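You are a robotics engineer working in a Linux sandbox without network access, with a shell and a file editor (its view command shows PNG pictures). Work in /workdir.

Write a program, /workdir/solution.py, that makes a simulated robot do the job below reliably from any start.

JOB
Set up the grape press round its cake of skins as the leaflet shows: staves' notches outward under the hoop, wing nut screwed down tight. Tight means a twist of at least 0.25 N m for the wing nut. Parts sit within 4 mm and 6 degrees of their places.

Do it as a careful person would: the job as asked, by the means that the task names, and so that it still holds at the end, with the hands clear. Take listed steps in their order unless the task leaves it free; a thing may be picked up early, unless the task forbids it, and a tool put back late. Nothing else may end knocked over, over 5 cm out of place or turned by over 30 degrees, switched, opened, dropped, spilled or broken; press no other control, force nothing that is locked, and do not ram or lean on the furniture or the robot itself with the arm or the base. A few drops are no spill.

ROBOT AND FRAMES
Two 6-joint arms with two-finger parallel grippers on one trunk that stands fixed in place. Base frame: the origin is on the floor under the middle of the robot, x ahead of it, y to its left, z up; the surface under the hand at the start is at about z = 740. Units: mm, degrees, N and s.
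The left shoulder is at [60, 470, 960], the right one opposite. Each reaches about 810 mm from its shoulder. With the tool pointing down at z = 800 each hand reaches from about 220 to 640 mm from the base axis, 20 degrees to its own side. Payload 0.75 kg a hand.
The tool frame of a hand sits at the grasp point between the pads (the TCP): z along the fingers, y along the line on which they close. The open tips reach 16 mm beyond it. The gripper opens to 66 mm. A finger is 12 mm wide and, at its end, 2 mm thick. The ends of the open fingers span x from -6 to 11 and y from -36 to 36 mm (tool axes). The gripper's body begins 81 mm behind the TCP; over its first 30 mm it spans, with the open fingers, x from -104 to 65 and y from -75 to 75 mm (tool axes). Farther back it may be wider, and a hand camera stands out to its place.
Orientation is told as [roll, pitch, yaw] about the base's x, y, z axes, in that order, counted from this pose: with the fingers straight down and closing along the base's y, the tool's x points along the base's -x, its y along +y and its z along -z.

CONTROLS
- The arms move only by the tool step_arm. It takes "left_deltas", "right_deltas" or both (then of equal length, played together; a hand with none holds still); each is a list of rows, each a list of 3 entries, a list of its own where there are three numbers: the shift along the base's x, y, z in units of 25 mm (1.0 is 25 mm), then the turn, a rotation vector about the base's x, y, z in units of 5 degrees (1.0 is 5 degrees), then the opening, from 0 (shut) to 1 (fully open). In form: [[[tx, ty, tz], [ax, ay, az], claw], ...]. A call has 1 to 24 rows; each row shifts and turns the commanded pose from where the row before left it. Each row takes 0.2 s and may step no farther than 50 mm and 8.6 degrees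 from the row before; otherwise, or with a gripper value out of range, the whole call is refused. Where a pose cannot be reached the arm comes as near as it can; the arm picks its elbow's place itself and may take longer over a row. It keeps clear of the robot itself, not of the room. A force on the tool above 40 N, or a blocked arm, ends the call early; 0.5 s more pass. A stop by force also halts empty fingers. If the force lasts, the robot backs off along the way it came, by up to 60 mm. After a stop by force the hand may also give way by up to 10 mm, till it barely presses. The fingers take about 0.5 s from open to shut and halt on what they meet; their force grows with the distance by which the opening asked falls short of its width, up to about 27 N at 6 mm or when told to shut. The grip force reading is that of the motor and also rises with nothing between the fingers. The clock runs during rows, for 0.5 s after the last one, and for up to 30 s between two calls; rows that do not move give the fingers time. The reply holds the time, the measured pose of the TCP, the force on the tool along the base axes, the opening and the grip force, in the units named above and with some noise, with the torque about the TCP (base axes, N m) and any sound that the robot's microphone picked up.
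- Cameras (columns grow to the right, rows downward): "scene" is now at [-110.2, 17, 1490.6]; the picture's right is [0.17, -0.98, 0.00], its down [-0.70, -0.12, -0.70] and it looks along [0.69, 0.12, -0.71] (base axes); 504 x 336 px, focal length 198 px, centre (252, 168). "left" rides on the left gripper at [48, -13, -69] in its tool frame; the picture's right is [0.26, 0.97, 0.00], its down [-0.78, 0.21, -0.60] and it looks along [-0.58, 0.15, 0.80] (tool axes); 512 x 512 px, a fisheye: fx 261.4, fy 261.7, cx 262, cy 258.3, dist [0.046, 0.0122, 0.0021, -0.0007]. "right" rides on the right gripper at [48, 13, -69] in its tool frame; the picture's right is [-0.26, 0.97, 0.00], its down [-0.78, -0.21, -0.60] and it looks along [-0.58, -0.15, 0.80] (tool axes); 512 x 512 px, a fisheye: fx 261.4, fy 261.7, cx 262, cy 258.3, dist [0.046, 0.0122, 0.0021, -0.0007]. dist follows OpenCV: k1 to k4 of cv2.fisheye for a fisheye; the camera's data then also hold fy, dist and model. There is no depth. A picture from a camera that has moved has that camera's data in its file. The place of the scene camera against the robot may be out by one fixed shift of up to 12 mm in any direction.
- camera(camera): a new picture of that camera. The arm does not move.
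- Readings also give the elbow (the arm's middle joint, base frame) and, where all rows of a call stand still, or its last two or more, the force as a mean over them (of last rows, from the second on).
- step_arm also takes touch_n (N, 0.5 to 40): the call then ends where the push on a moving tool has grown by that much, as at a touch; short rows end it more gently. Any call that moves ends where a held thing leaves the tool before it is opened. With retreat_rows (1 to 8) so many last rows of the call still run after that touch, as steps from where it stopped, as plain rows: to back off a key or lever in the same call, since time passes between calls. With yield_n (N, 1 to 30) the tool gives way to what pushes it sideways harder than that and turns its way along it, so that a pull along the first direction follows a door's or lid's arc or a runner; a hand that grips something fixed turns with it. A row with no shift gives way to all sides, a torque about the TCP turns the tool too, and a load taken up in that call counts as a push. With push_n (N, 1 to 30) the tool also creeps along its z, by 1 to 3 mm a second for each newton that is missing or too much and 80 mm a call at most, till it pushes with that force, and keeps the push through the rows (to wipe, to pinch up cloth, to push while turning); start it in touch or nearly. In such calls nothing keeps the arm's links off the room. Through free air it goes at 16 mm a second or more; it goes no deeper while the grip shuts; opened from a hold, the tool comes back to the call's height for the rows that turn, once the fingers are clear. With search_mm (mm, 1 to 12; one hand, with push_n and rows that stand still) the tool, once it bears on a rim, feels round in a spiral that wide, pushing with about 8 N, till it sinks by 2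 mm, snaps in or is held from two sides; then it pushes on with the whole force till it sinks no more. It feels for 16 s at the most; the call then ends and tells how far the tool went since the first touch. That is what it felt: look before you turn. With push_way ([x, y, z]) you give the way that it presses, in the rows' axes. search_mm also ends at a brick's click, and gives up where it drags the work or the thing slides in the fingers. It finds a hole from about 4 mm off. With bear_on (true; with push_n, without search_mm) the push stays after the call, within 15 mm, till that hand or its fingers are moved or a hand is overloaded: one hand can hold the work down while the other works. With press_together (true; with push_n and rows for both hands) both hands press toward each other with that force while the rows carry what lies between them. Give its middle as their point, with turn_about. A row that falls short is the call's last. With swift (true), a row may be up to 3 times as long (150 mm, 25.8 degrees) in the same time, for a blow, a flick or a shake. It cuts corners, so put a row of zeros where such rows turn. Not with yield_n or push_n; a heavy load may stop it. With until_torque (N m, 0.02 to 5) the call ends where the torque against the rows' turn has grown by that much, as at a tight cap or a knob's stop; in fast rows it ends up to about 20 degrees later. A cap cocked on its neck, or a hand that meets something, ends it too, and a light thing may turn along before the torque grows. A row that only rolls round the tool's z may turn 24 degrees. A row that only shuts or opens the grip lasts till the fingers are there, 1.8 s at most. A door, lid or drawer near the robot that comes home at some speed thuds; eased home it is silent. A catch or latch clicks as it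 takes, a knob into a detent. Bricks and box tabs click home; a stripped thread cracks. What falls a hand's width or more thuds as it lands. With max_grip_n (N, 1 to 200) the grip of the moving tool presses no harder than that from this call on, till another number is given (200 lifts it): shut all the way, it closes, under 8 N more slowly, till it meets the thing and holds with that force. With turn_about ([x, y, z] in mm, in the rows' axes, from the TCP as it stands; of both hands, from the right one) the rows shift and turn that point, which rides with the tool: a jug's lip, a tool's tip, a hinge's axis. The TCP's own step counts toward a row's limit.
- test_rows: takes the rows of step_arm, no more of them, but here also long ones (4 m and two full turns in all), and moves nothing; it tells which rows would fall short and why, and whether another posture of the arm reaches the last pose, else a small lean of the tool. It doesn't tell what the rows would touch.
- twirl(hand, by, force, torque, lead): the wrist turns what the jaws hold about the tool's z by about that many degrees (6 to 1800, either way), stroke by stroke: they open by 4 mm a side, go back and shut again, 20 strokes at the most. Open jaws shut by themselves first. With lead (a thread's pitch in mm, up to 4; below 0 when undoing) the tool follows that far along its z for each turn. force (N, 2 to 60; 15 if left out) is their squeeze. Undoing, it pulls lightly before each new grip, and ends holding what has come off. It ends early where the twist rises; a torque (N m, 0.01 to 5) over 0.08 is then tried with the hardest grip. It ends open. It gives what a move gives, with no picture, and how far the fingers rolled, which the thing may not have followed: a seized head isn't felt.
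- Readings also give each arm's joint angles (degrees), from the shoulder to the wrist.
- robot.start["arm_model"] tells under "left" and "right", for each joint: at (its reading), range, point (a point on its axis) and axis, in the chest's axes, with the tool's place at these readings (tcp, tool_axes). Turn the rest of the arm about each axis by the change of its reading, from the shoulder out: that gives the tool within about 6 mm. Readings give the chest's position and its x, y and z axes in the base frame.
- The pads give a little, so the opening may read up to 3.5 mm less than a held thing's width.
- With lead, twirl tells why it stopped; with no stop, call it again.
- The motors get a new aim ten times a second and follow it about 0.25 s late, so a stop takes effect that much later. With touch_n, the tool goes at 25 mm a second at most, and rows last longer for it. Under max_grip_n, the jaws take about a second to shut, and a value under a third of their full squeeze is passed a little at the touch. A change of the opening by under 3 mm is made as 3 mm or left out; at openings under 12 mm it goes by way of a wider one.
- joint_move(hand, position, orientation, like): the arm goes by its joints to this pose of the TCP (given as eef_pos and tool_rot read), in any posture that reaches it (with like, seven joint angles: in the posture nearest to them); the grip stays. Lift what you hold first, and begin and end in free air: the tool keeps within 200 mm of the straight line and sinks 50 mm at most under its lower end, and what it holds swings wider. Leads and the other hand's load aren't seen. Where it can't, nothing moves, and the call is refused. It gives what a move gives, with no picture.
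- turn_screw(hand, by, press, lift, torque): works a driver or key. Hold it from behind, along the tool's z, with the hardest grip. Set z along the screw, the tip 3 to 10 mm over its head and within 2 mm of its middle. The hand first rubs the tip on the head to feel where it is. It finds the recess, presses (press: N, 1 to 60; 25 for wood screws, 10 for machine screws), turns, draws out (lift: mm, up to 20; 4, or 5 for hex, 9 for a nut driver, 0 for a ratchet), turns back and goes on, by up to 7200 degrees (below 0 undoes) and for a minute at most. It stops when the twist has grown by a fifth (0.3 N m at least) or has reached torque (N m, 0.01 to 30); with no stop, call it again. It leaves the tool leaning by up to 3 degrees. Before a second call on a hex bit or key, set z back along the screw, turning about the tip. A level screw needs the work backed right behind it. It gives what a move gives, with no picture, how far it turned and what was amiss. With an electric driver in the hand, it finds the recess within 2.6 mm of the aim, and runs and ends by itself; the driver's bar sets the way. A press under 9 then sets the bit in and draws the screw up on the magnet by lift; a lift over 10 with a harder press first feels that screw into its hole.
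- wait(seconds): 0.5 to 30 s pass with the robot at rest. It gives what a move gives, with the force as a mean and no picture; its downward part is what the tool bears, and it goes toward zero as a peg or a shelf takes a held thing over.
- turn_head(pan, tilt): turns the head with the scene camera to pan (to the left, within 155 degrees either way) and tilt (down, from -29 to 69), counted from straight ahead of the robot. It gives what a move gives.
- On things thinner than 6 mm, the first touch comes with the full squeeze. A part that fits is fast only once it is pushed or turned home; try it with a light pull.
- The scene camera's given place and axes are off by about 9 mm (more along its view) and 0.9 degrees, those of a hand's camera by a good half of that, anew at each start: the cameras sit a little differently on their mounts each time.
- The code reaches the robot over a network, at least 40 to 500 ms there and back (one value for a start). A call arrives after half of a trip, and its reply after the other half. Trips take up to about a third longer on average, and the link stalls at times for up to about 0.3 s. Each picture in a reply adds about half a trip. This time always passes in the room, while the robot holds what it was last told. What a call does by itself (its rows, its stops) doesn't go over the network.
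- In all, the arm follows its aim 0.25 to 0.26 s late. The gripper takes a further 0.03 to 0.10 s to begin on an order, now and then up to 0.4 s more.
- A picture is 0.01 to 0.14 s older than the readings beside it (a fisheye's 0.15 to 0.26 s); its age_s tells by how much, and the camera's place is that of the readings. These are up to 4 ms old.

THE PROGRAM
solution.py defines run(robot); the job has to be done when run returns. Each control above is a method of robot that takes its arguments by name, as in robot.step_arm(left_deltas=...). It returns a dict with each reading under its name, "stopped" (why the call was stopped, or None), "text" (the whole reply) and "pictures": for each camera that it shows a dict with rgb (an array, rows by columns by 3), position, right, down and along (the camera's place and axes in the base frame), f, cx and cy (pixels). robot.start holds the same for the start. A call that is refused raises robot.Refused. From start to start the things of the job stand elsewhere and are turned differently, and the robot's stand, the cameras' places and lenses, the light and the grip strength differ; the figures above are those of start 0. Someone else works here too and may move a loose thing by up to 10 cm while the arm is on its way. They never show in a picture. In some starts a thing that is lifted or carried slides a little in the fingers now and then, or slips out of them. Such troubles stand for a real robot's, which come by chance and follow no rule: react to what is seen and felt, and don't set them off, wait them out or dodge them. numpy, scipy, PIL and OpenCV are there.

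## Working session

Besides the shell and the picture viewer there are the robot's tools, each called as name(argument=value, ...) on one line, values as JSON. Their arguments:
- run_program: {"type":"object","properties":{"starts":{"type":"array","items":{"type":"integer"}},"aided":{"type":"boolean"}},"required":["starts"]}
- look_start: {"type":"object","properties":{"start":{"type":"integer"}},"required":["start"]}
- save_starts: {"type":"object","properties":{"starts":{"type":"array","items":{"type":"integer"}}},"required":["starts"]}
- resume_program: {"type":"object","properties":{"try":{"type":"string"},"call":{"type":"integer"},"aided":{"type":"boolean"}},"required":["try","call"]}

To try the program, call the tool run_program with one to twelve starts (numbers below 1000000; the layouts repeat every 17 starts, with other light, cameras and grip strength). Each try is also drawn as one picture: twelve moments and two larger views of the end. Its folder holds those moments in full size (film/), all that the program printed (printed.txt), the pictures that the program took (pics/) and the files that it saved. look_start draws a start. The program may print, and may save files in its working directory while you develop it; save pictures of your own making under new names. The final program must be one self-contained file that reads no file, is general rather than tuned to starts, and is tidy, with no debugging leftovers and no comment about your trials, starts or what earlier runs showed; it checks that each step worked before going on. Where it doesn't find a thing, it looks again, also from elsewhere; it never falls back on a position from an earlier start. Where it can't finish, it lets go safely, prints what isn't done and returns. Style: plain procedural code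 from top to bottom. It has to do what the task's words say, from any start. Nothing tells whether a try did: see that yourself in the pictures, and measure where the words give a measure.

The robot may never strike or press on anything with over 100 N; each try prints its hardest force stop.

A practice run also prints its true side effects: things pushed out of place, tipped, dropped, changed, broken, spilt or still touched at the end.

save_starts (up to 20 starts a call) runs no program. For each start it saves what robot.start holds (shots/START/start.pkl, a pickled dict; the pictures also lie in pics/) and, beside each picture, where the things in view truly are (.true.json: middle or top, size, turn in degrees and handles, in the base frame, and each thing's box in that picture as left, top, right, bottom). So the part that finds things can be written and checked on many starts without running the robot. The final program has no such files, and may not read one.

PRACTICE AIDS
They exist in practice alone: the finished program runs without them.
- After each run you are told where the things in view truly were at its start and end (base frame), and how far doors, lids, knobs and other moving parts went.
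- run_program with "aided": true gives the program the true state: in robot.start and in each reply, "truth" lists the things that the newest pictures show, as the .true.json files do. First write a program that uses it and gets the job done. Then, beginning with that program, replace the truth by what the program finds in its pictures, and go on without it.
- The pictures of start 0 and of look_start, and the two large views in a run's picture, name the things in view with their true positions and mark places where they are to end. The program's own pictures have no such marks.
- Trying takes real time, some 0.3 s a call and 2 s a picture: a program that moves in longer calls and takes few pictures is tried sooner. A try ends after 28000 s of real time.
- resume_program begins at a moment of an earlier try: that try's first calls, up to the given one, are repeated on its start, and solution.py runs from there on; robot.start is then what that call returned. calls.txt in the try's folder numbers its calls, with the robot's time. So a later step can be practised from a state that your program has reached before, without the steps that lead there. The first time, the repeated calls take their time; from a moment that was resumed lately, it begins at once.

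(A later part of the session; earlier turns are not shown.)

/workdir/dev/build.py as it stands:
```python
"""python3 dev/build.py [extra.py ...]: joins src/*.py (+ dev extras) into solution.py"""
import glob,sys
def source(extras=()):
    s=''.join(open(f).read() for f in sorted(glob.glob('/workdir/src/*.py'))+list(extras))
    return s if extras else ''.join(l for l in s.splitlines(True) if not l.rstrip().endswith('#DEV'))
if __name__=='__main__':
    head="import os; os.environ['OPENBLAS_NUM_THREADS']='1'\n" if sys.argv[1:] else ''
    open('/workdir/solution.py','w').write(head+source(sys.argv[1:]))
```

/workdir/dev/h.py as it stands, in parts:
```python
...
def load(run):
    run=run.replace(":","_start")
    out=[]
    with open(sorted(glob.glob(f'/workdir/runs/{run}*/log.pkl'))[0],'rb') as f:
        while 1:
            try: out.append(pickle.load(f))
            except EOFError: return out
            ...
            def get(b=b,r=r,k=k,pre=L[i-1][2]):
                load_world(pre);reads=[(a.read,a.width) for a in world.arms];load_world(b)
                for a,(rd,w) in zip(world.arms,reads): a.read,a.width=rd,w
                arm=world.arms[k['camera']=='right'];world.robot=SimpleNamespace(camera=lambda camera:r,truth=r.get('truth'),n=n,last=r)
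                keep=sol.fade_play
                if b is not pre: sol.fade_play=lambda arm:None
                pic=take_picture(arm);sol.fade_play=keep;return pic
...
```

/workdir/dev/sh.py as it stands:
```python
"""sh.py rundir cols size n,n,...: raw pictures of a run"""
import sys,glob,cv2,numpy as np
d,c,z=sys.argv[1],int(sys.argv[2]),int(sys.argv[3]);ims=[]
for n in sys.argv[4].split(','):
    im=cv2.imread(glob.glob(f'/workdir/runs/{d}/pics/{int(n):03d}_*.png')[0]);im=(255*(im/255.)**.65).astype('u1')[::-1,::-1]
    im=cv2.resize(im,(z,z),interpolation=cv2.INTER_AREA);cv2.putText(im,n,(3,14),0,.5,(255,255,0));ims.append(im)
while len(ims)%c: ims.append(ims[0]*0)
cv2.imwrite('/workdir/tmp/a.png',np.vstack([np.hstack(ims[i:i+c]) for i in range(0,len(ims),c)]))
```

```bash
cd /workdir; cat dev/lost.py; for d in runs/03[3-9]* runs/04[4-9]*; do [ -f $d/out.txt ] && grep -n -A14 'LOST' $d/out.txt | grep -E 'LOST|^[0-9]+-[0-9. ]*(stave|hoop|half|block|press|wing)' | cut -c1-150 | sed "s#^#$(basename $d) #"; done | head -120
```

```text
from h import *
for d in sorted(glob.glob('/workdir/runs/03[2-47]_start*')):
    run=os.path.basename(d).replace('_start',':');n=0;w={'left':66,'right':66};p={};T=[];pend=None
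    for name,k,r in load(run):
        if name=='world': n=k['n'];continue
        if r.get('truth'):
            if pend and name=='camera':
                s,m,a,b,t0,rows,T0=pend
                new=[t for t in r['truth'] if t['name']==t0['name'] and all(norm(np.subtract(t['centre'],o['centre']))>5 for o in T0 if o is not t0 and o['name']==t0['name'])]
                t=min(new,key=lambda t:norm(np.subtract(t['centre'],t0['centre'])),default=None)
                if t: print(run,m,t0['name'].split()[-1],'tcp',np.int32(a),'>',np.int32(b),rows,'was',np.int32(t0['centre']),'now',np.int32(t['centre']),t['tilt']);pend=None
            T=r['truth']
        if 'left_eef_pos' not in r: continue
        for s in w:
            rows=k.get(s+'_deltas')
            if rows and rows[0][2]==0 and 1.5<w[s]<40 and r[s+'_grip_width']<1.2 and norm(np.subtract(p[s],r[s+'_eef_pos']))>3 and T:
                pend=(s,n+1,p[s],r[s+'_eef_pos'],min(T,key=lambda t:norm(np.subtract(t['centre'],p[s]))),len(rows),T)
            w[s],p[s]=r[s+'_grip_width'],r[s+'_eef_pos']
033_start34 52:[354 718s]   LOST
033_start34 104:[690 1367s]   LOST
033_start38 18:[143 389s]   LOST
033_start38 22:[167 452s]   LOST
033_start38 34:[254 657s]   LOST
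033_start40 89:[613 1216s]   LOST
033_start44 14:[131 320s]   LOST
033_start44 54:[596 1445s]   LOST
034_start62 78:[632 1219s]   LOST
034_start62 103:[740 1384s]   LOST
035_start62 45:[540 1049s]   LOST
037_start68 81:[528 1161s]   LOST
037_start69 39:[263 670s]   LOST
037_start73 104:[641 1219s]   LOST
037_start73 109:[683 1294s]   LOST
044_start96 24:[303 898s]   LOST
044_start98 46:[319 706s]   LOST
044_start98 61:[434 920s]   LOST
044_start99 4:[54 168s]   LOST
046_start99 26:[502 1028s]   LOST
049_start105 90:[527 1043s]   LOST
049_start116 43:[287 667s]   LOST
```

```bash
cd /workdir; cat src/h_look.py; sed -n 1,149p src/e_motion.py
```

```text
# ------------------------------------------------------------------ looking about

# Hand poses for the first look round, high over the table: place, azimuth, lean.
FIRST_VIEWS = [((330, 250, 1060), -45, 10), ((250, 200, 1010), -80, 0), ((450, 280, 1030), -65, 20),
               ((330, 130, 1060), -10, 15), ((300, 380, 1040), 0, 15)]


def visible(arm, tool, points, farthest, leaving=None):
    """Which of the points the arm's camera would see well from this tool pose."""
    to_camera = inv(tool @ arm.camera.frame)
    local = apply(to_camera, points)
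    distance = norm(local, axis=1)
    scene = [(fingertips(OPEN) + finger_roots(OPEN), inv(arm.camera.frame)),
             (PLATFORM.solids, to_camera)]
    scene += [(thing.kind.solids, to_camera @ where(thing))
              for thing in world.things if thing is not leaving]
    unhidden = cast(scene, local / distance[:, None])[0] > distance - 15
    return unhidden & (local[:, 2] > 0.65 * distance) & (distance < farthest)


def find_press(pic):
    """Follows the press as a whole, or finds it anew, and then measures it part by part."""
    base = world.base
    share, parts = in_sight(pic, base, 600), parts_on(base)
    if share < 0.1:
        return True
    if not track(pic, base, [doubt_of(base, [4, 4, 0, 0, 0, 3])], parts):
        if share < 0.4:
            return True
        say('  PRESS NOT SEEN')#DEV
        if not (track(pic, base, [doubt_of(base, [15, 15, 0, 0, 0, 8])] * 3, parts)
                or find_base(pic)):
            return False
        square_base()
    if parts and norm(middle_of(base) - where(pic.camera)[:3, 3]) < 330:
        for thing in [base] + [part for part in parts if part.kind is not STAVE]:
            track(pic, thing)
    return True


def unsettle_press():
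    """After a touch, the parts on the press may lie a little differently."""
    for part in parts_on(world.base):
        if part.kind is not STAVE:
            loosen(part, [1, 1, 0, 0, 0, 1.5])


def look_round(arm):
    """Takes a picture and brings everything that it shows up to date."""
    pic = take_picture(arm)
    if find_press(pic):
        take_stock(pic)
        world.unseen &= ~visible(arm, where(arm), CELLS, 380)
    return pic


def clear_the_way(arm):
    return all(park(other) for other in world.arms if other is not arm)


def look_at(points, thing=None, arms=None):
    """Takes a free hand's camera to where it sees most of the points, and looks."""
    middle, scene, views = points.mean(0), scene_without(), []
    for arm in arms or [arm for arm in world.arms if arm.held is None]:
        azimuths = heading(middle - arm.shoulder) + world.dice.uniform(-70, 70, 120)
        tools = np.array([
            pointing(middle, azimuth, world.dice.uniform(0, 60), world.dice.normal(0, 15))
            @ pose((0, 0, -world.dice.uniform(90, 260))) @ pose(turn=world.dice.normal(0, 10, 3))
            for azimuth in azimuths])
        tools = tools[(strain(arm, tools) < 1.5) & (height_of(hand_points(OPEN), tools) > OVERHEAD)]
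        if len(tools):
            for tool in tools[clearance(hand_points(OPEN), tools, scene) >= AMPLE][:25]:
                share = visible(arm, tool, points, 400, thing).mean()
                bother = norm(tool[:3, 3] - middle) + 0.15 * norm((tool - where(arm))[:3, 3])
                views.append((bother / 600 - share, arm, tool))
    for _, arm, tool in sorted(views, key=lambda view: view[0])[:3]:
        if clear_the_way(arm) and travel(arm, tool):
            set_opening(arm, OPEN)
            return look_round(arm)
    return None


def look_at_thing(thing):
    return look_at(apply(where(thing), thing.kind.cloud[::len(thing.kind.cloud) // 25]), thing)


def missing_kinds():
    return [sort for sort, count in STOCK if sort.grips and len(things_of(sort)) < count]


def doubtful_things():
    return [thing for thing in loose_parts() if thing.visits < 2
            and (thing.sightings < 2 or (lookalikes(thing) and thing.facing < SURE_OF_FACING))]


def search_table():
    """Looks at some large patch of the table that hasn't been seen lately."""
    near_an_arm = np.min([norm(CELLS - arm.shoulder, axis=1) for arm in world.arms], 0) < 790
    open_table = near_an_arm & (CELLS[:, 0] > world.table_edge)
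    for leaflet in things_of(LEAFLET):
        open_table &= apply(inv(where(leaflet)), CELLS)[:, 0] < 0
    open_table &= norm((CELLS - middle_of(world.base))[:, :2], axis=1) > 110
    if (world.unseen & open_table).sum() < 8:
        world.unseen[:] = True
    left = np.flatnonzero(world.unseen & open_table)
    near = norm(CELLS[left, None] - CELLS[left], axis=2) < 110
    patch = left[near[(near.sum(1) * world.dice.uniform(0.7, 1, len(left))).argmax()]]
    look_at(CELLS[patch])
    world.unseen[patch] &= world.unseen[patch].mean() < 0.8


def complete_stock(needed=None):
    """Looks closer at doubtful things and searches for missing ones, until all are found.

    A search that has failed is made again only when the needed kind has run out.
    """
    for turn in range(18):
        doubtful, missing = doubtful_things(), missing_kinds()
        if doubtful:
            doubtful[0].visits += 1
            look_at_thing(doubtful[0])
        elif not missing or (world.searched and (needed not in missing or loose_parts(needed))):
            break
        elif world.at_work and turn % 3 == 0:
            look_at(world.lost_at + world.dice.normal(0, [30, 30, 15], (25, 3)))
        else:
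            search_table()
    world.searched = True
    world.unseen &= bool(missing_kinds())


def first_look():
    """Calibrates both hands against the press, and finds the parts."""
    for arm in world.arms:
        clear_the_way(arm)
        side, found = np.sign(arm.shoulder[1]), 0
        for place, azimuth, lean in FIRST_VIEWS:
            tool = pointing(np.array(place) * [1, side, 1], azimuth * side, lean)
            follow(arm, joint_steps([true_joints(arm), joints_for(arm, tool)]))
            if found >= 2:
                look_round(arm)
                continue
            pic = take_picture(arm)
            if not found:
                calibrate_mount(pic)
            found += (found and track(pic, world.base)) or find_base(pic)
        arm.knows_press = found > 0
    if not all(arm.knows_press for arm in world.arms):
        return False
    complete_stock()
    return True


# ------------------------------------------------------------------ moving

OPEN, BORNE = 66.0, 11.0
FRICTION = np.array([0.13, 1.0, 0.4, 0.15, 0.18, 0.15])
SAG = np.array([0, 1.5, 0, 0, 0, 0])
LAG_RANGE = np.array([[-0.6, -1.0, -0.8, -0.8, -0.8, -0.8], [0.6, 1.2, 1.4, 0.8, 0.8, 0.8]])
JITTER = np.array([0.1, 0.15, 0.22, 0.35, 0.25, 0.4])


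def read_pose(reply, side):
    roll, pitch, yaw = reply[side + "_tool_rot"]
    return pose(reply[side + "_eef_pos"], (0, 0, yaw)) @ spin(y=pitch) @ spin(x=roll) @ spin(y=180)


def take_readings(reply):
    for arm in world.arms:
        arm.read = joints_for(arm, read_pose(reply, arm.side))
        arm.width = reply[arm.side + "_grip_width"]
        arm.borne = reply[arm.side + "_contact_force"][2] > BORNE


def load_on(arm, q):
    """A factor for each joint's sag and friction: the shoulder's grows as the arm reaches out."""
    out = norm(wrist_of(arm, tool_at(arm, q))[:2])
    return np.array([1, max(out / 500 - 0.12, 0.15), 1, 1, 1, 1])


def trailing(arm, q):
    """How far the joints come to rest from their command, given the way they last moved."""
    return arm.lag + load_on(arm, q) * (SAG - arm.friction * arm.way)


def new_arm(side, start):
    """An arm at its start. Its lag is the part of the joints' trailing that has to be learned."""
    sign = -1 if side == "left" else 1
    tool, shot = read_pose(start, side), start["pictures"][side]
    lens = np.eye(4)
    lens[:3] = np.transpose([shot["right"], shot["down"], shot["along"], shot["position"]])
    arm = SimpleNamespace(
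        side=side, shoulder=np.array([60, -470 * sign, 960.0]),
        signs=np.array([sign, 1, 1, sign, 1, sign]), offsets=np.zeros(6), play=np.zeros(6),
        at=new_unknowns(OFFSET_SPREAD), play_at=new_unknowns(PLAY_SPREAD), way=np.zeros(6),
        command=pointing(tool[:3, 3] + 7 * UP, 0), opening=OPEN, white=None, held=None,
        adrift=False, knows_press=False)
    arm.read = arm.read_at_picture = joints_for(arm, tool)
    arm.lag = arm.read - joints_for(arm, arm.command) - load_on(arm, arm.read) * SAG
    arm.friction = FRICTION
    arm.lag_cov = np.array([np.diag([1, (friction / 8) ** 2]) for friction in FRICTION])
    arm.camera = new_thing(None, nudge(gap(inv(tool) @ lens)), arm, MOUNT_SPREAD)
    return arm


def row_to(arm, command):
    shift = command[:3, 3] - arm.command[:3, 3]
    turn = gap(command @ inv(arm.command))[3:]
    count = int(max(norm(shift) / 48, norm(turn) / 8.4)) + 1
    arm.command = command
    row = [(shift / count / 25).tolist(), (turn / count / 5).tolist(), arm.opening / OPEN]
    return [row] * count


def send(arm, rows, **options):
    """Plays rows on one arm and tells why they were stopped, if they were."""
    for first in range(0, len(rows), 24):
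        reply = world.robot.step_arm(**{arm.side + "_deltas": rows[first:first + 24]}, **options)
        take_readings(reply)
        world.reply = reply
        if reply["stopped"] or arm.side + " hand out of reach" in reply["text"]:
            arm.way, arm.adrift = np.zeros(6), True
            arm.command = tool_at(arm, arm.read - trailing(arm, arm.read))
            return reply["stopped"] or "out of reach"
    return None


def learn_lag(arm, command, shift):
    """Improves each joint's lag and friction from how far it trails its command.

    After a stop, or where no lag can explain it, the command was not what it was taken for.
    """
    surprise, load = arm.read - command - trailing(arm, arm.read), load_on(arm, arm.read)
    telling = (shift * arm.way > 0.15) | (surprise * arm.way < 0)
    telling |= np.abs(surprise) > 2 * arm.friction * load
    if arm.adrift or np.abs(surprise).max() > 1.8:
        arm.command = tool_at(arm, command + surprise * (telling | (norm(shift) > 3)))
        arm.adrift = norm(shift) <= 3
        return
    slope = np.c_[np.ones(6), -arm.way * load]
    spread = np.einsum("jab,jb->ja", arm.lag_cov, slope)
    gain = telling[:, None] * spread / ((slope * spread).sum(1) + JITTER ** 2)[:, None]
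    lag, arm.friction = arm.lag + gain[:, 0] * surprise, arm.friction + gain[:, 1] * surprise
    arm.lag = np.clip(lag, *LAG_RANGE)
    arm.command = tool_at(arm, command + lag - arm.lag)
    arm.lag_cov = arm.lag_cov - gain[:, :, None] * spread[:, None]


def note_load(arm):
    """A load taken up or let go changes how far the arm sags."""
    arm.lag_cov[:, 0, 0] += np.square([0, 0.25, 0.25, 0, 0.15, 0])


def follow(arm, path, free=True, **options):
    """Leads the arm through true joint angles, allowing for its joints' sag and friction."""
    before = last = arm.read
    command, rows = joints_for(arm, arm.command), []
    for q in path:
        aim = q - arm.offsets - arm.play
        moving = np.abs(aim - last) > 0.06
        arm.way = np.where(moving, np.sign(aim - last), arm.way)
        command = np.where(moving, aim - trailing(arm, aim), command)
        last = np.where(moving, aim, last)
        rows += row_to(arm, tool_at(arm, command))
    stopped = send(arm, rows + row_to(arm, arm.command), **options)
    shift = arm.read - before
    arm.lag_cov[:, 0, 0] += (0.012 * norm(shift)) ** 2 + (JITTER / 4) ** 2
    if free and not stopped:
        learn_lag(arm, command, shift)
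    return stopped


def straight(arm, A, B, pace):
    """Joint angles along the straight way from A to B, a pace apart."""
    far = max(norm(B[:3, 3] - A[:3, 3]) / pace, norm(gap(inv(A) @ B)[3:]) / min(7, pace / 3))
    return [joints_for(arm, between(A, B, share)) for share in np.linspace(0, 1, int(far) + 2)[1:]]


def glide(arm, goal, pace=12, **options):
    return follow(arm, straight(arm, where(arm), goal, pace), **options)


def settle(arm, goal, slack=1.0, point=(0, 0, 0), weights=(1, 1, 1), firm=False):
    """Goes to a pose near by, and corrects until the point of the tool is within the slack.

    Unless it is to be firm, the hand doesn't press on when it has come down on something.
    """
    for _ in range(5):
        here = where(arm)
        off = (apply(goal, point) - apply(here, point)) * weights
        if norm(off) < slack and norm(gap(inv(here) @ goal)[3:]) < max(0.7, slack / 2):
            return True
        if (arm.borne and off[2] < 0 and not firm) or glide(arm, goal):
            return False
    return False


def set_opening(arm, opening, **options):
    arm.opening = float(np.clip(opening, 0, OPEN))
    return send(arm, row_to(arm, arm.command) * 3, **options)
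```

```bash
cd /workdir; sed -i "s#03\[2-47\]_start\*'))#03[2-47]_start*')+glob.glob('/workdir/runs/04[49]_start*'))#" dev/lost.py; sed -i "s#t\['tilt'\]);pend#t['tilt'],'base',[np.int32(o['centre'][:2]) for o in r['truth'] if o['name']=='press base']);pend#" dev/lost.py; cd dev; timeout 560 python3 lost.py 2>&1 | cut -c1-220
```

```text
032:20 262 nut tcp [525 263 861] > [ 440   89 1058] 21 was [593 170 757] now [593 170 757] 0 base [array([474, -27], dtype=int32)]
033:34 354 hoop tcp [ 384 -192  758] > [ 386 -192  802] 7 was [ 336 -241  749] now [ 336 -241  749] 0 base [array([419,   3], dtype=int32)]
033:34 690 block tcp [ 501 -288  765] > [ 503 -286  816] 7 was [ 513 -318  752] now [ 513 -318  752] 0 base [array([419,   3], dtype=int32)]
033:38 143 stave tcp [403 112 840] > [403 113 878] 7 was [394 104 791] now [370  63 746] 90 base [array([500, -39], dtype=int32)]
033:38 167 base tcp [ 383   67 1013] > [320 -33 932] 16 was [500 -39 840] now [500 -39 840] 0 base [array([500, -39], dtype=int32)]
033:38 254 stave tcp [517 337 841] > [518 337 884] 7 was [519 334 791] now [519 334 791] 0 base [array([500, -39], dtype=int32)]
033:40 613 stave tcp [305 -33 839] > [303 -32 881] 7 was [310 -89 760] now [310 -88 759] 90 base [array([474, -84], dtype=int32)]
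033:44 596 stave tcp [488 268 758] > [488 267 803] 7 was [502 265 746] now [502 265 746] 90 base [array([483,  45], dtype=int32)]
034:62 632 board tcp [ 521 -266  775] > [ 523 -265  820] 7 was [ 540 -279  760] now [ 540 -279  760] 0 base [array([435, -90], dtype=int32)]
034:62 740 block tcp [ 485 -523  810] > [ 513 -353  955] 24 was [ 408 -481  752] now [ 408 -481  752] 180 base [array([435, -90], dtype=int32)]
037:68 528 block tcp [ 448 -504  767] > [ 449 -504  812] 7 was [ 465 -486  752] now [ 465 -486  752] 0 base [array([419,   3], dtype=int32)]
037:69 263 stave tcp [629 358 883] > [623 356 915] 24 was [627 346 791] now [626 345 791] 0 base [array([ 486, -114], dtype=int32)]
037:73 641 block tcp [ 563 -458  809] > [ 583 -444  859] 24 was [ 533 -452  752] now [ 533 -452  752] 180 base [array([522,  55], dtype=int32)]
037:73 683 block tcp [ 511 -480  764] > [ 511 -480  809] 7 was [ 533 -452  752] now [ 531 -454  797] 180 base [array([522,  55], dtype=int32)]
044:96 303 stave tcp [293 -17 842] > [292 -18 886] 7 was [279 -84 764] now [280 -81 759] 90 base [array([435, -90], dtype=int32)]
044:98 319 hoop tcp [ 395 -283  760] > [ 395 -283  805] 7 was [ 352 -332  749] now [ 352 -332  749] 0 base [array([ 474, -107], dtype=int32)]
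044:98 434 board tcp [ 527 -261  814] > [ 498 -267 1016] 24 was [ 491 -355  783] now [ 486 -353  779] 29 base [array([ 474, -107], dtype=int32)]
044:99 54 stave tcp [345 -29 839] > [344 -27 884] 7 was [384 -80 754] now [389 -77 746] 90 base [array([508, -42], dtype=int32)]
049:105 527 block tcp [ 505 -456  767] > [ 505 -456  811] 7 was [ 531 -461  752] now [ 531 -461  752] 0 base [array([474, -26], dtype=int32)]
049:116 287 stave tcp [324  94 851] > [321  94 897] 7 was [504  18 817] now [504  18 817] 0 base [array([508, -42], dtype=int32)]
```

```bash
cd /workdir/dev; python3 - <<'EOF'
import pickle,numpy as np
for n in range(17):
    truth,edge,B,found=pickle.load(open(f'../tmp/lay{n}.pkl','rb'))
    print(n,round(edge),[ (t['name'],np.int32(t['centre']).tolist(),t['yaw']) for t in truth if 'rack' in t['name'] or 'holder' in t['name'] or 'base' in t['name']],[int(t['centre'][2]) for t in truth if t['name']=='oak stave'])
EOF
grep -n "RACK" ../src/*.py | cut -c1-170
```

```text
0 205 [('press base', [419, 3, 840], -100.0)] [791, 791, 791, 791, 791, 791, 791, 791]
1 262 [('press base', [451, -44, 840], -88.0)] [791, 791, 791, 791, 791, 791, 791, 791]
2 163 [('press base', [367, -8, 840], -94.0)] [791, 791, 791, 791, 791, 791, 791, 791]
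3 214 [('press base', [474, -27, 840], -89.0)] [791, 791, 791, 791, 791, 791, 791, 791]
4 268 [('press base', [500, -39, 840], 80.0)] [791, 791, 791, 791, 791, 791, 791, 791]
5 262 [('press base', [522, 55, 840], 180.0)] [791, 791, 791, 791, 791, 791, 791, 791]
6 247 [('press base', [474, -84, 840], -92.0)] [791, 791, 791, 791, 791, 791, 791, 791]
7 265 [('press base', [499, -86, 840], 3.0)] [796, 791, 791, 791, 791, 791, 791, 791]
8 220 [('press base', [415, -8, 840], -2.0)] [791, 791, 791, 791, 791, 791, 791, 791]
9 304 [('press base', [535, 10, 840], -90.0)] [791, 791, 796, 791, 791, 791, 791, 791]
10 211 [('press base', [483, 46, 840], -170.0)] [746, 791, 791, 791, 791, 791, 791, 791]
11 208 [('press base', [435, -90, 840], -90.0)] [791, 791, 791, 791, 791, 791, 791, 791]
12 262 [('press base', [461, -22, 840], -98.0)] [791, 791, 791, 791, 791, 791, 791, 791]
13 205 [('press base', [474, -107, 840], -1.0)] [791, 791, 791, 791, 791, 791, 791, 791]
14 265 [('press base', [508, -42, 840], -87.0)] [791, 791, 791, 791, 791, 791, 791, 791]
15 208 [('press base', [421, -38, 840], -90.0)] [791, 791, 791, 791, 791, 791, 791, 791]
16 217 [('press base', [420, 103, 840], -90.0)] [791, 791, 791, 791, 791, 791, 791, 791]
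../src/b_shapes.py:163:RACK_SLOTS = [pose((x, y, 5)) for x in (-78, -26, 26, 78) for y in (-37.5, 37.5)]
../src/b_shapes.py:164:RACK_HOLES = [prism(rect(-6.5, 6.5, -19.5, 19.5), 0, 13, frame=slot) for slot in RACK_SLOTS]
../src/b_shapes.py:165:RACK = kind("rack", [prism(rect(-105, 105, -70, 70), 0, 18, "rack", holes=RACK_HOLES)],
../src/b_shapes.py:174:STOCK = [(LEAFLET, 1), (RACK, 1), (JUG, 1), (HOOP, 1), (PLATE, 1), (NUT, 1),
```

```bash
cd /workdir; grep -n "NAMES *=" -A2 dev/rec.py; cat dev/ev.py; python3 dev/sh.py 052_start126 3 420 $(ls runs/052_start126/pics | grep png | cut -c1-3 | awk '$1>=58 && $1<=82' | sed 's/^0*//' | tr '\n' ',' | sed 's/,$//'); ls runs | grep -E "start(24|41|75|109|26|60|77|94|111|9|7)$"
```

```text
6:NAMES={'press base':BASE,'oak stave':STAVE,'iron hoop':HOOP,'half board':BOARD,'dark block':BLOCK,'pressure plate':PLATE,'wing nut':NUT,'stave holder':RACK}
7-def dump_world():
8-    f=io.BytesIO();p=pickle.Pickler(f);ids={id(k):n for n,k in KINDS.items()};p.persistent_id=lambda o:ids.get(id(o))
"""ev.py run...: things that moved while no closed hand was at them"""
from h import *
for run in sys.argv[1:]:
    n=0;known=[];out=[];tcp={}
    for name,k,r in load(run):
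        if name=='world': n=k['n'];continue
        if 'left_eef_pos' in r: prev=tcp;tcp={s:(np.array(r[s+'_eef_pos']),r[s+'_grip_width'],r[s+'_gripper_force']) for s in('left','right')}
        T=r.get('truth') or []
        if not known: known=[dict(t) for t in T];continue
        rest=[];free=list(known)
        for t in T:
            c=[a for a in free if a['name']==t['name'] and norm(np.subtract(a['centre'],t['centre']))<3.6 and abs(wrap(a['yaw']-t['yaw']))<6]
            if c: free.remove(c[0])
            else: rest.append(t)
        for t in rest:
            a=min([a for a in free if a['name']==t['name']],key=lambda a:norm(np.subtract(a['centre'],t['centre'])),default=None)
            if a is None: known.append(dict(t));continue
            free.remove(a)
            near=min(tcp,key=lambda s:norm(tcp[s][0]-t['centre']));d=norm(tcp[near][0]-t['centre'])
            if not(d<85 and tcp[near][2]>8):
                dz=np.subtract(t['centre'],a['centre'])
                seated=t['name']=='iron hoop' and t['centre'][2]==855 or norm(dz[:2])<4 and -9<dz[2]<0 and t['centre'][2]>800
                if not seated: out.append(f"{n+1}:{t['name'].split()[-1]} {np.int32(a['centre']).tolist()}>{np.int32(t['centre']).tolist()} t{t['tilt']} {near[0]}{d:.0f}")
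            a.update(t)
    print(run,*out[:14],sep='\n  ')
006_start9
013_start24
013_start26
033_start41
034_start60
037_start75
037_start77
038_start77
040_start77
044_start94
049_start109
049_start111
```

View /workdir/tmp/a.png

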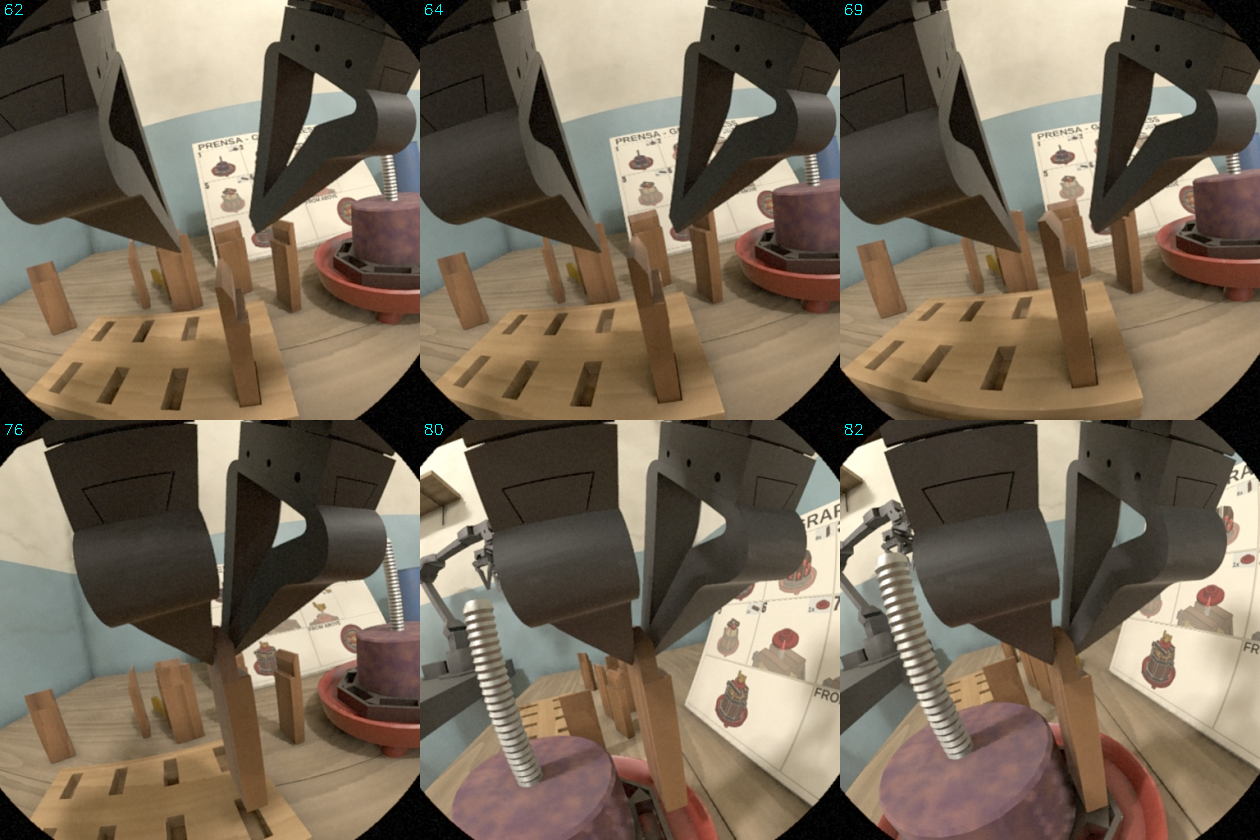

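```bash
cd /workdir/dev; cat > hd.py <<'EOF'
from h import *
for run in sys.argv[1:]:
    n=0;last=None;print(run)
    for name,k,r in load(run):
        if name=='world': n=k['n'];continue
        for t in (r.get('truth') or []):
            if t['name']=='stave holder':
                now=(*np.int32(t['centre']).tolist(),t['yaw'],t['tilt'])
                if now!=last: print('  ',n+1,name,now,{s:(np.int32(r[s+'_eef_pos']).tolist(),r[s+'_grip_width']) for s in('left','right')} if 'left_eef_pos' in r else '')
                last=now
EOF
python3 hd.py 033:41 034:60 037:75 037:77 044:94 049:109 049:111 2>&1 | cut -c1-200; grep -h -m3 "^\[.*stave" ../runs/049_start109/out.txt ../runs/049_start111/out.txt ../runs/037_start75/out.txt | cut -c1-200
```

```text
033:41
   11 camera (432, 188, 749, -90.0, 0) 
   119 camera (416, 194, 749, -77.0, 0) 
034:60
037:75
   11 camera (432, 188, 749, -90.0, 0) 
   211 step_arm (416, 194, 749, -76.0, 0) {'left': ([246, 442, 1085], 26.7), 'right': ([505, 33, 876], 18.8)}
037:77
044:94
049:109
   11 camera (432, 188, 749, -90.0, 0) 
   203 camera (414, 193, 749, -74.0, 0) 
049:111
   73 camera (482, 288, 749, -90.0, 0) 
[40 112s] checkpoint stave0
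[40 112s] stave right 7 lean 50.0 way 15 0 29.5 cost 6.2  [401.4 107.  791.5]
[74 198s] checkpoint stave1
[41 127s] free stave [671.4  31.8 790.8]
[89 275s] checkpoint stave0
[89 275s] stave right 7 lean 55.0 way 0 0 22 cost 5.0  [377.3 -35.7 791.2]
[41 128s] checkpoint stave0
[41 128s] stave right 7 lean 50.0 turn 15 cost 6.5  [401.  110.2 792.3]
[71 220s] checkpoint stave1
```

```bash
cd /workdir; grep -n "lies_flat" src/*.py; grep -n "def lies_flat" -A8 src/*.py; grep -n "def resting" -A14 src/d_vision.py src/c_filter.py; grep -n "def nearest_rest" -A8 src/*.py; grep -n -i "rack\|slot" src/d_vision.py | head -20
```

```text
src/d_vision.py:313:    level = thing.parent is None and lies_flat(thing)
src/d_vision.py:552:def lies_flat(thing):
src/g_plan.py:137:    elif len(swings) == 1 and lies_flat(thing):
src/i_handle.py:81:    from_table, T = lies_flat(thing), where(thing)
src/d_vision.py:552:def lies_flat(thing):
src/d_vision.py-553-    """Whether a loose thing lies squarely on the table."""
src/d_vision.py-554-    T = where(thing)
src/d_vision.py-555-    off = gap(inv(resting(thing.kind, T) @ pose(thing.kind.middle)) @ T @ pose(thing.kind.middle))
src/d_vision.py-556-    return norm(off[:3]) < 2.5 and norm(off[3:]) < 4
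src/d_vision.py-557-
src/d_vision.py-558-
src/d_vision.py-559-def find_base(pic):
src/d_vision.py-560-    """Finds the press base anywhere in the picture, even with an uncalibrated arm."""
src/d_vision.py:544:def resting(sort, T):
src/d_vision.py-545-    """The pose nearest to T in which the thing lies squarely on the table."""
src/d_vision.py-546-    rest = nearest_rest(sort, T)
src/d_vision.py-547-    level = spin(z=heading((T @ inv(rest))[:3, 0])) @ rest
src/d_vision.py-548-    shift = apply(T, sort.middle) - apply(level, sort.middle)
src/d_vision.py-549-    return moved(level, (shift[0], shift[1], TABLE))
src/d_vision.py-550-
src/d_vision.py-551-
src/d_vision.py-552-def lies_flat(thing):
src/d_vision.py-553-    """Whether a loose thing lies squarely on the table."""
src/d_vision.py-554-    T = where(thing)
src/d_vision.py-555-    off = gap(inv(resting(thing.kind, T) @ pose(thing.kind.middle)) @ T @ pose(thing.kind.middle))
src/d_vision.py-556-    return norm(off[:3]) < 2.5 and norm(off[3:]) < 4
src/d_vision.py-557-
src/d_vision.py-558-
src/d_vision.py:540:def nearest_rest(sort, T):
src/d_vision.py-541-    return max(sort.rests, key=lambda R: R[2, :3] @ T[2, :3])
src/d_vision.py-542-
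src/d_vision.py-543-
src/d_vision.py-544-def resting(sort, T):
src/d_vision.py-545-    """The pose nearest to T in which the thing lies squarely on the table."""
src/d_vision.py-546-    rest = nearest_rest(sort, T)
src/d_vision.py-547-    level = spin(z=heading((T @ inv(rest))[:3, 0])) @ rest
src/d_vision.py-548-    shift = apply(T, sort.middle) - apply(level, sort.middle)
17:    "rack": [(0.1, 0.17, 0.2, 0.05, 0.08, 0.5)],
320:def track(pic, thing, doubts=(), parts=()):
368:            if solid.stuff == "rack" and stuff == "oak":
529:            if track(pic, thing):
573:    found = track(pic, base, parts=parts_on(base))
634:        if share > 0.4 and not track(pic, thing) and share > 0.7:
```

```bash
cd /workdir; sed -n 330,644p src/d_vision.py
```

```text
                fit is None or rival.merit > fit.merit + abs(fit.merit) / 12 + 2):
            fit, taken = rival, doubt
    if not convincing(fit, *bar):
        return False
    world.cov[thing.at, thing.at] += taken
    if lookalikes(thing) and thing.facing < 3 * SURE_OF_FACING:
        fit = check_facing(pic, thing, fit)
        if not convincing(fit, *bar):
            return False
    absorb(thing, pic.camera, fit, 1.0 if parts else 0.14)
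    thing.misses, thing.sightings = 0, thing.sightings + 1
    return True


def calibrate_mount(pic):
    """Finds how the camera sits on the hand from where it sees the fingertips."""
    tips = SimpleNamespace(frame=np.eye(4), parent=pic.arm, at=new_unknowns(np.zeros(6)))
    G = sway_in_view(tips, pic.camera)
    fits = [fit_shape(pic, fingertips(pic.arm.width), inv(pic.camera.frame),
                      G @ world.cov @ G.T, [], front=-20) for _ in range(3)]
    absorb(tips, pic.camera, max(fits, key=lambda fit: fit.merit))


# ------------------------------------------------------------------ finding things

CELLS = np.mgrid[200:780:35, -620:621:35, TABLE + 15:TABLE + 16].reshape(3, -1).T
ASKEW = [4, 4, 4, 7, 7, 7]


def unexplained(pic, stuff, leaving):
    """The likeness to a stuff, made neutral where the hand and known things are."""
    image = likeness(pic, stuff, 1).copy()
    to_camera = inv(where(pic.camera))
    scene = [(thing.kind.solids, to_camera @ where(thing)) for thing in world.things
             if not any(thing is other for other in leaving)]
    mask = np.zeros(image.shape, "u1")
    for solids, T in scene + [(pic.hand, inv(pic.camera.frame))]:
        for solid in solids:
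            if solid.stuff == "rack" and stuff == "oak":
                continue
            points = apply(T, np.linspace(solid.edges[:, 0], solid.edges[:, 1], 6).reshape(-1, 3))
            points = points[points[:, 2] > 0]
            if len(points):
                cv2.fillConvexPoly(mask, cv2.convexHull(pixel(pic, points).astype("i4")), 1)
    image[cv2.dilate(mask, np.ones((3, 3))) > 0] = 0.25
    return image


def candidates(pic, sort, rest, area, leaving=()):
    """Places on the table where the colours suggest a thing of this kind."""
    cell = max(3.0, sort.radius / 25)
    xs, ys = np.arange(area[0], area[1], cell), np.arange(area[2], area[3], cell)
    middle = apply(rest, sort.middle) * [1, 1, 0]
    body = apply(rest, sort.marks) - middle
    levels = np.quantile(body[:, 2], [0.15, 0.4, 0.65, 0.9])
    layer_of = np.abs(body[:, 2:] - levels).argmin(1)
    image, to_camera = unexplained(pic, sort.stuff, leaving), inv(where(pic.camera))
    layers = []
    for level in levels:
        grid = np.stack(np.meshgrid(xs, ys, [TABLE + level], indexing="ij"), -1)[:, :, 0]
        uv = pixel(pic, apply(to_camera, grid))
        layers.append(np.where(in_picture(pic, uv), sample(image, uv), 0.1).astype("f4"))
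    half = int(sort.radius / cell) + 2
    yaws = np.arange(0, sort.turns, 15)
    scores = np.zeros((len(yaws), len(xs), len(ys)), "f4")
    for score, yaw in zip(scores, yaws):
        cells = np.round(apply(spin(z=yaw), body)[:, :2] / cell).astype(int) + half
        for k, layer in enumerate(layers):
            kernel = np.zeros((2 * half + 1,) * 2, "f4")
            np.add.at(kernel, tuple(cells[layer_of == k].T), 1 / len(body))
            score += cv2.filter2D(layer, -1, kernel, borderType=cv2.BORDER_CONSTANT)
    best = scores.max(0)
    peaks = np.argwhere((best == cv2.dilate(best, np.ones((9, 9)))) & (best > 0.42))
    return [(best[i, j], pose((xs[i], ys[j], TABLE), (0, 0, yaws[scores[:, i, j].argmax()]))
             @ moved(rest, -middle)) for i, j in peaks]


def best_turn(pic, sort, T, spread, leaving=()):
    """Tries a thing near T at all yaws, and gives the best fit of all."""
    to_camera, others = inv(where(pic.camera)), occluders(pic, sort, T, leaving)
    axis = pose(apply(T, sort.middle))
    step = max(30, sort.turns / 8) if sort.turns > 45 else 15
    tries = []
    for yaw in np.arange(0, sort.turns, step):
        turned = axis @ spin(z=yaw) @ inv(axis) @ T
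        cov = upright_spread(sort, turned, np.r_[spread[:5], step / 3]) + 1e-4 * np.eye(6)
        rim = outline(pic, sort.solids, to_camera @ turned, others, 5)
        if len(rim.uv) >= 10:
            twists = world.dice.standard_normal((300, 6)) @ np.linalg.cholesky(cov).T
            tries.append((contrast(pic, rim, twists, 1.5).max(), turned, cov))
    tries.sort(key=lambda entry: -entry[0])
    fits = [fit_shape(pic, sort.solids, to_camera @ turned, cov, others)
            for _, turned, cov in tries[:4]]
    return max(filter(None, fits), key=lambda fit: fit.merit, default=None)


def clues_in(pic, sort):
    """What a picture tells of a missing thing: the depth of the known scene, the likeness to its
    stuff where no known thing accounts for that, and places where its middle may be."""
    eye = where(pic.camera)
    uv = np.stack(np.meshgrid(*[np.arange(1.5, side, 4) for side in pic.size]), -1)
    rays = sight(pic, uv.reshape(-1, 2))
    table = prism(rect(world.table_edge, *TABLE_AREA[1:]), TABLE - 20, TABLE, "table")
    scene = [(pic.hand, inv(pic.camera.frame)), ([table], inv(eye))]
    scene += [(thing.kind.solids, inv(eye) @ where(thing)) for thing in world.things]
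    depth, _, stuff, _ = cast(scene, rays)
    alike = np.isin(stuff, ["", "oak", "dark"] if sort in (STAVE, BLOCK) else ["", sort.stuff])
    alike = cv2.dilate(alike.reshape(uv.shape[:2]).astype("u1"), np.ones((2, 2))) > 0
    image = np.where(alike | ~in_picture(pic, uv), 0.2, sample(likeness(pic, sort.stuff, 1.5), uv))
    odds = cv2.blur(image, (3, 3)).ravel() ** 4 * (depth > 110) * (depth < range_of(sort)) + 1e-12
    some = world.dice.choice(len(rays), 5000, p=odds / odds.sum())
    far = depth[some] - world.dice.uniform(0, 1, len(some)) ** 2 * sort.radius - 5
    return SimpleNamespace(pic=pic, to_camera=inv(eye), image=image, middles=apply(
        eye, rays[some] * far[:, None]), depth=depth.reshape(image.shape).astype("f4"))


def colour_at(clue, points):
    """The likeness that a picture shows at these points, or a neutral one where they are hidden."""
    local = apply(clue.to_camera, points).astype("f4")
    uv = (pixel(clue.pic, local) - 1.5) / 4
    return np.where(norm(local, axis=-1) < sample(clue.depth, uv) + 4, sample(clue.image, uv), 0.2)


def askew_fits(pic, sort):
    """Fits of a thing that may have fallen anywhere and anyhow, led by the last few pictures."""
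    clues = world.clues[sort.name] = world.clues.get(sort.name, [])[-3:] + [clues_in(pic, sort)]
    body = sort.cloud[::len(sort.cloud) // 45] - sort.middle
    shells = np.vstack([body * (1 - 3 / np.ptp(body, 0)), body * (1 + 18 / np.ptp(body, 0))])
    weights = np.repeat([1, -0.8], len(body)) / len(body)

    def score(middles, turns):
        points = middles[:, None] + shells @ turns.as_matrix().swapaxes(1, 2)
        return sum(colour_at(clue, points) for clue in clues) @ weights

    middles = clues[-1].middles
    turns = Rotation.from_quat(world.dice.normal(size=(len(middles), 4)))
    best = np.argsort(-score(middles, turns))[:30]
    for spread in (10, 7, 5, 3, 2):
        parents = np.repeat(best, 50)
        steps = world.dice.normal(0, spread, (len(parents), 6))
        steps[::50] = 0
        middles = middles[parents] + steps[:, :3]
        turns = Rotation.from_rotvec(np.radians(3 * steps[:, 3:])) * turns[parents]
        scores = score(middles, turns)
        best = scores.reshape(-1, 50).argmax(1) + np.arange(0, len(parents), 50)
    fits = []
    for index in best[np.argsort(-scores[best])[:8]]:
        T = pose(middles[index], np.degrees(turns[index].as_rotvec())) @ pose(-sort.middle)
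        fits.append(fit_shape(pic, sort.solids, clues[-1].to_camera @ T,
                              upright_spread(sort, T, ASKEW), occluders(pic, sort, T)))
    return [fit for fit in fits if fit and fit.merit > 30]


def overlaps(sort, T, thing):
    points = apply(inv(where(thing)) @ T, sort.cloud[::5])
    return (distance_to(thing.kind, points) < 1).mean() > 0.3


def mistaken(pic, sort, T, merit):
    """Whether what was taken for a lying stave fits better as a block, or the other way round."""
    if sort not in (STAVE, BLOCK) or (sort is STAVE and T[2, 2] > 0.9):
        return False
    other, rests = (BLOCK, BLOCK.rests) if sort is STAVE else (STAVE, STAVE.rests[1:])
    shifts = [(apply(T, sort.middle) - apply(rest, other.middle)) * [1, 1, 0] for rest in rests]
    fits = [best_turn(pic, other, moved(rest, shift + TABLE * UP), np.array([6, 6, 2, 0.7, 0.7, 8]))
            for rest, shift in zip(rests, shifts)]
    return any(fit.merit > merit for fit in fits if fit)


def most_upright(sort, T):
    """Of the ways in which a thing can be rolled over and look the same, the most upright one."""
    rolls = range(0, 360, {BLOCK.name: 90, HOOP.name: 180}.get(sort.name, 360))
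    return max((T @ pose(sort.middle, (roll, 0, 0)) @ pose(-sort.middle) for roll in rolls),
               key=lambda rolled: rolled[2, 2])


def seek(pic, sort, wanted):
    """Adds up to so many new things of this kind that the picture shows."""
    camera, area = where(pic.camera), (world.table_edge, *TABLE_AREA[1:])
    rests = sort.rests if world.at_work or sort is STAVE else sort.rests[:1]
    places = sorted(((score - 0.1 * (rest is not rests[0]), T) for rest in rests
                     for score, T in candidates(pic, sort, rest, area)
                     if norm(T[:3, 3] - camera[:3, 3]) < range_of(sort)), key=lambda p: -p[0])
    doubt = max(5, sort.radius / 12)
    fits = [best_turn(pic, sort, T, np.array([doubt, doubt, 2, 0.7, 0.7, 8]))
            for _, T in places[:2 * wanted + max(len(rests) * world.at_work, 3)]]
    may_have_fallen = world.at_work and sort.grips
    fits += askew_fits(pic, sort) if may_have_fallen else []
    for fit in sorted((fit for fit in fits if convincing(fit, 0.56)), key=lambda fit: -fit.merit):
        T = most_upright(sort, camera @ fit.view)
        on_table = apply(T, sort.middle)[0] > world.table_edge
        free = not any(overlaps(sort, T, thing) for thing in world.things)
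        if wanted and on_table and free and not mistaken(pic, sort, T, fit.merit):
            thing = new_thing(sort, T)
            world.things.append(thing)
            if may_have_fallen:
                put(thing, T, None, ASKEW)
            else:
                put(thing, resting(sort, T), None, [1.6 * doubt, 1.6 * doubt, 0.3, 0.2, 0.2, 4])
            if track(pic, thing):
                wanted -= 1
            else:
                world.things.pop()


def range_of(sort):
    """How far off a thing of this kind can still be made out."""
    return 380 + 2.5 * sort.radius + 300 * (sort is JUG)


def nearest_rest(sort, T):
    return max(sort.rests, key=lambda R: R[2, :3] @ T[2, :3])


def resting(sort, T):
    """The pose nearest to T in which the thing lies squarely on the table."""
    rest = nearest_rest(sort, T)
    level = spin(z=heading((T @ inv(rest))[:3, 0])) @ rest
    shift = apply(T, sort.middle) - apply(level, sort.middle)
    return moved(level, (shift[0], shift[1], TABLE))


def lies_flat(thing):
    """Whether a loose thing lies squarely on the table."""
    T = where(thing)
    off = gap(inv(resting(thing.kind, T) @ pose(thing.kind.middle)) @ T @ pose(thing.kind.middle))
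    return norm(off[:3]) < 2.5 and norm(off[3:]) < 4


def find_base(pic):
    """Finds the press base anywhere in the picture, even with an uncalibrated arm."""
    base, press = world.base, whole_press()
    places = sorted(candidates(pic, BASE, np.eye(4), TABLE_AREA, press), key=lambda p: -p[0])
    fits = [best_turn(pic, BASE, T, np.array([10, 10, 15, 3, 3, 8]), press) for _, T in places[:2]]
    fit = max(filter(convincing, fits), key=lambda fit: fit.merit, default=None)
    if fit is None:
        return False
    T = where(pic.camera) @ fit.view
    yaw = heading((inv(where(base)) @ T)[:3, 0])
    fit.view = fit.view @ spin(z=wrap(yaw, 45) - yaw)
    loosen(base, [50, 50, 0, 0, 0, 10])
    fit.weight, fit.pull = np.diag([0.1, 0.1, 0.1, 1, 1, 1]), np.zeros(6)
    absorb(base, pic.camera, fit)
    found = track(pic, base, parts=parts_on(base))
    square_base()
    return found


def square_base():
    """Of the base's eight like turns, takes the one that is about square to the robot."""
    yaw = heading(where(world.base)[:3, 0])
    turn_axes(world.base, spin(z=wrap(yaw, 45) - yaw))


def note_table_edge(pic):
    """Adds to the evidence for where, ahead of the robot, the table's colour begins."""
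    grid = np.moveaxis(np.mgrid[130:430:3, -450:450:10, TABLE:TABLE + 1][..., 0], 0, -1)
    uv = pixel(pic, apply(inv(where(pic.camera)), grid))
    seen = in_picture(pic, uv)
    world.edge_votes += np.array([seen * (sample(likeness(pic, "table"), uv) > 0.5), seen]).sum(2)
    share = world.edge_votes[0] / (world.edge_votes[1] + 20)
    world.table_edge = grid[np.argmax(share > 0.45 * share.max()), 0, 0]


def in_sight(pic, thing, farthest):
    """The share of a thing that the picture should show."""
    T = where(thing)
    points = apply(inv(where(pic.camera)) @ T, thing.kind.cloud[::len(thing.kind.cloud) // 40])
    distance = norm(points, axis=1)
    framed = in_picture(pic, pixel(pic, points)) & (distance < farthest)
    if not framed.any():
        return 0.0
    others = occluders(pic, thing.kind, T, [thing] + parts_on(thing))
    depth = cast(others, points / distance[:, None])[0]
    return (framed & (depth > distance - 3)).mean()


def things_of(sort):
    return [thing for thing in world.things if thing.kind is sort]


def seated(sort):
    return [part for part in parts_on(world.base) if part.kind is sort]


def loose_parts(sort=None):
    return [thing for thing in world.things
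            if thing.kind.grips and thing.parent is None and sort in (None, thing.kind)]


def forget(thing):
    """Gives a thing up as gone. It will be sought first about where it was."""
    world.things = [other for other in world.things if other is not thing]
    world.unseen |= norm((CELLS - middle_of(thing))[:, :2], axis=1) < 170
    world.searched, world.lost_at = False, np.r_[middle_of(thing)[:2], TABLE + 50]


def take_stock(pic):
    """Follows the known things in a picture, drops those that are gone, and seeks the missing."""
    eye = where(pic.camera)[:3, 3]
    for thing in sorted(world.things, key=lambda thing: norm(middle_of(thing) - eye)):
        if thing.kind is BASE or thing.parent is not None:
            continue
        share = in_sight(pic, thing, range_of(thing.kind))
        if share > 0.4 and not track(pic, thing) and share > 0.7:
            thing.misses += 1
        twins = [other for other in things_of(thing.kind) if other is not thing
                 and overlaps(thing.kind, where(thing), other)]
        if twins or thing.misses >= min(thing.sightings, 2):
            forget(thing)
    note_table_edge(pic)
    for sort, count in STOCK:
        missing = count - sum(thing.sightings > 1 for thing in things_of(sort))
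        if missing > 0:
            seek(pic, sort, missing)
```

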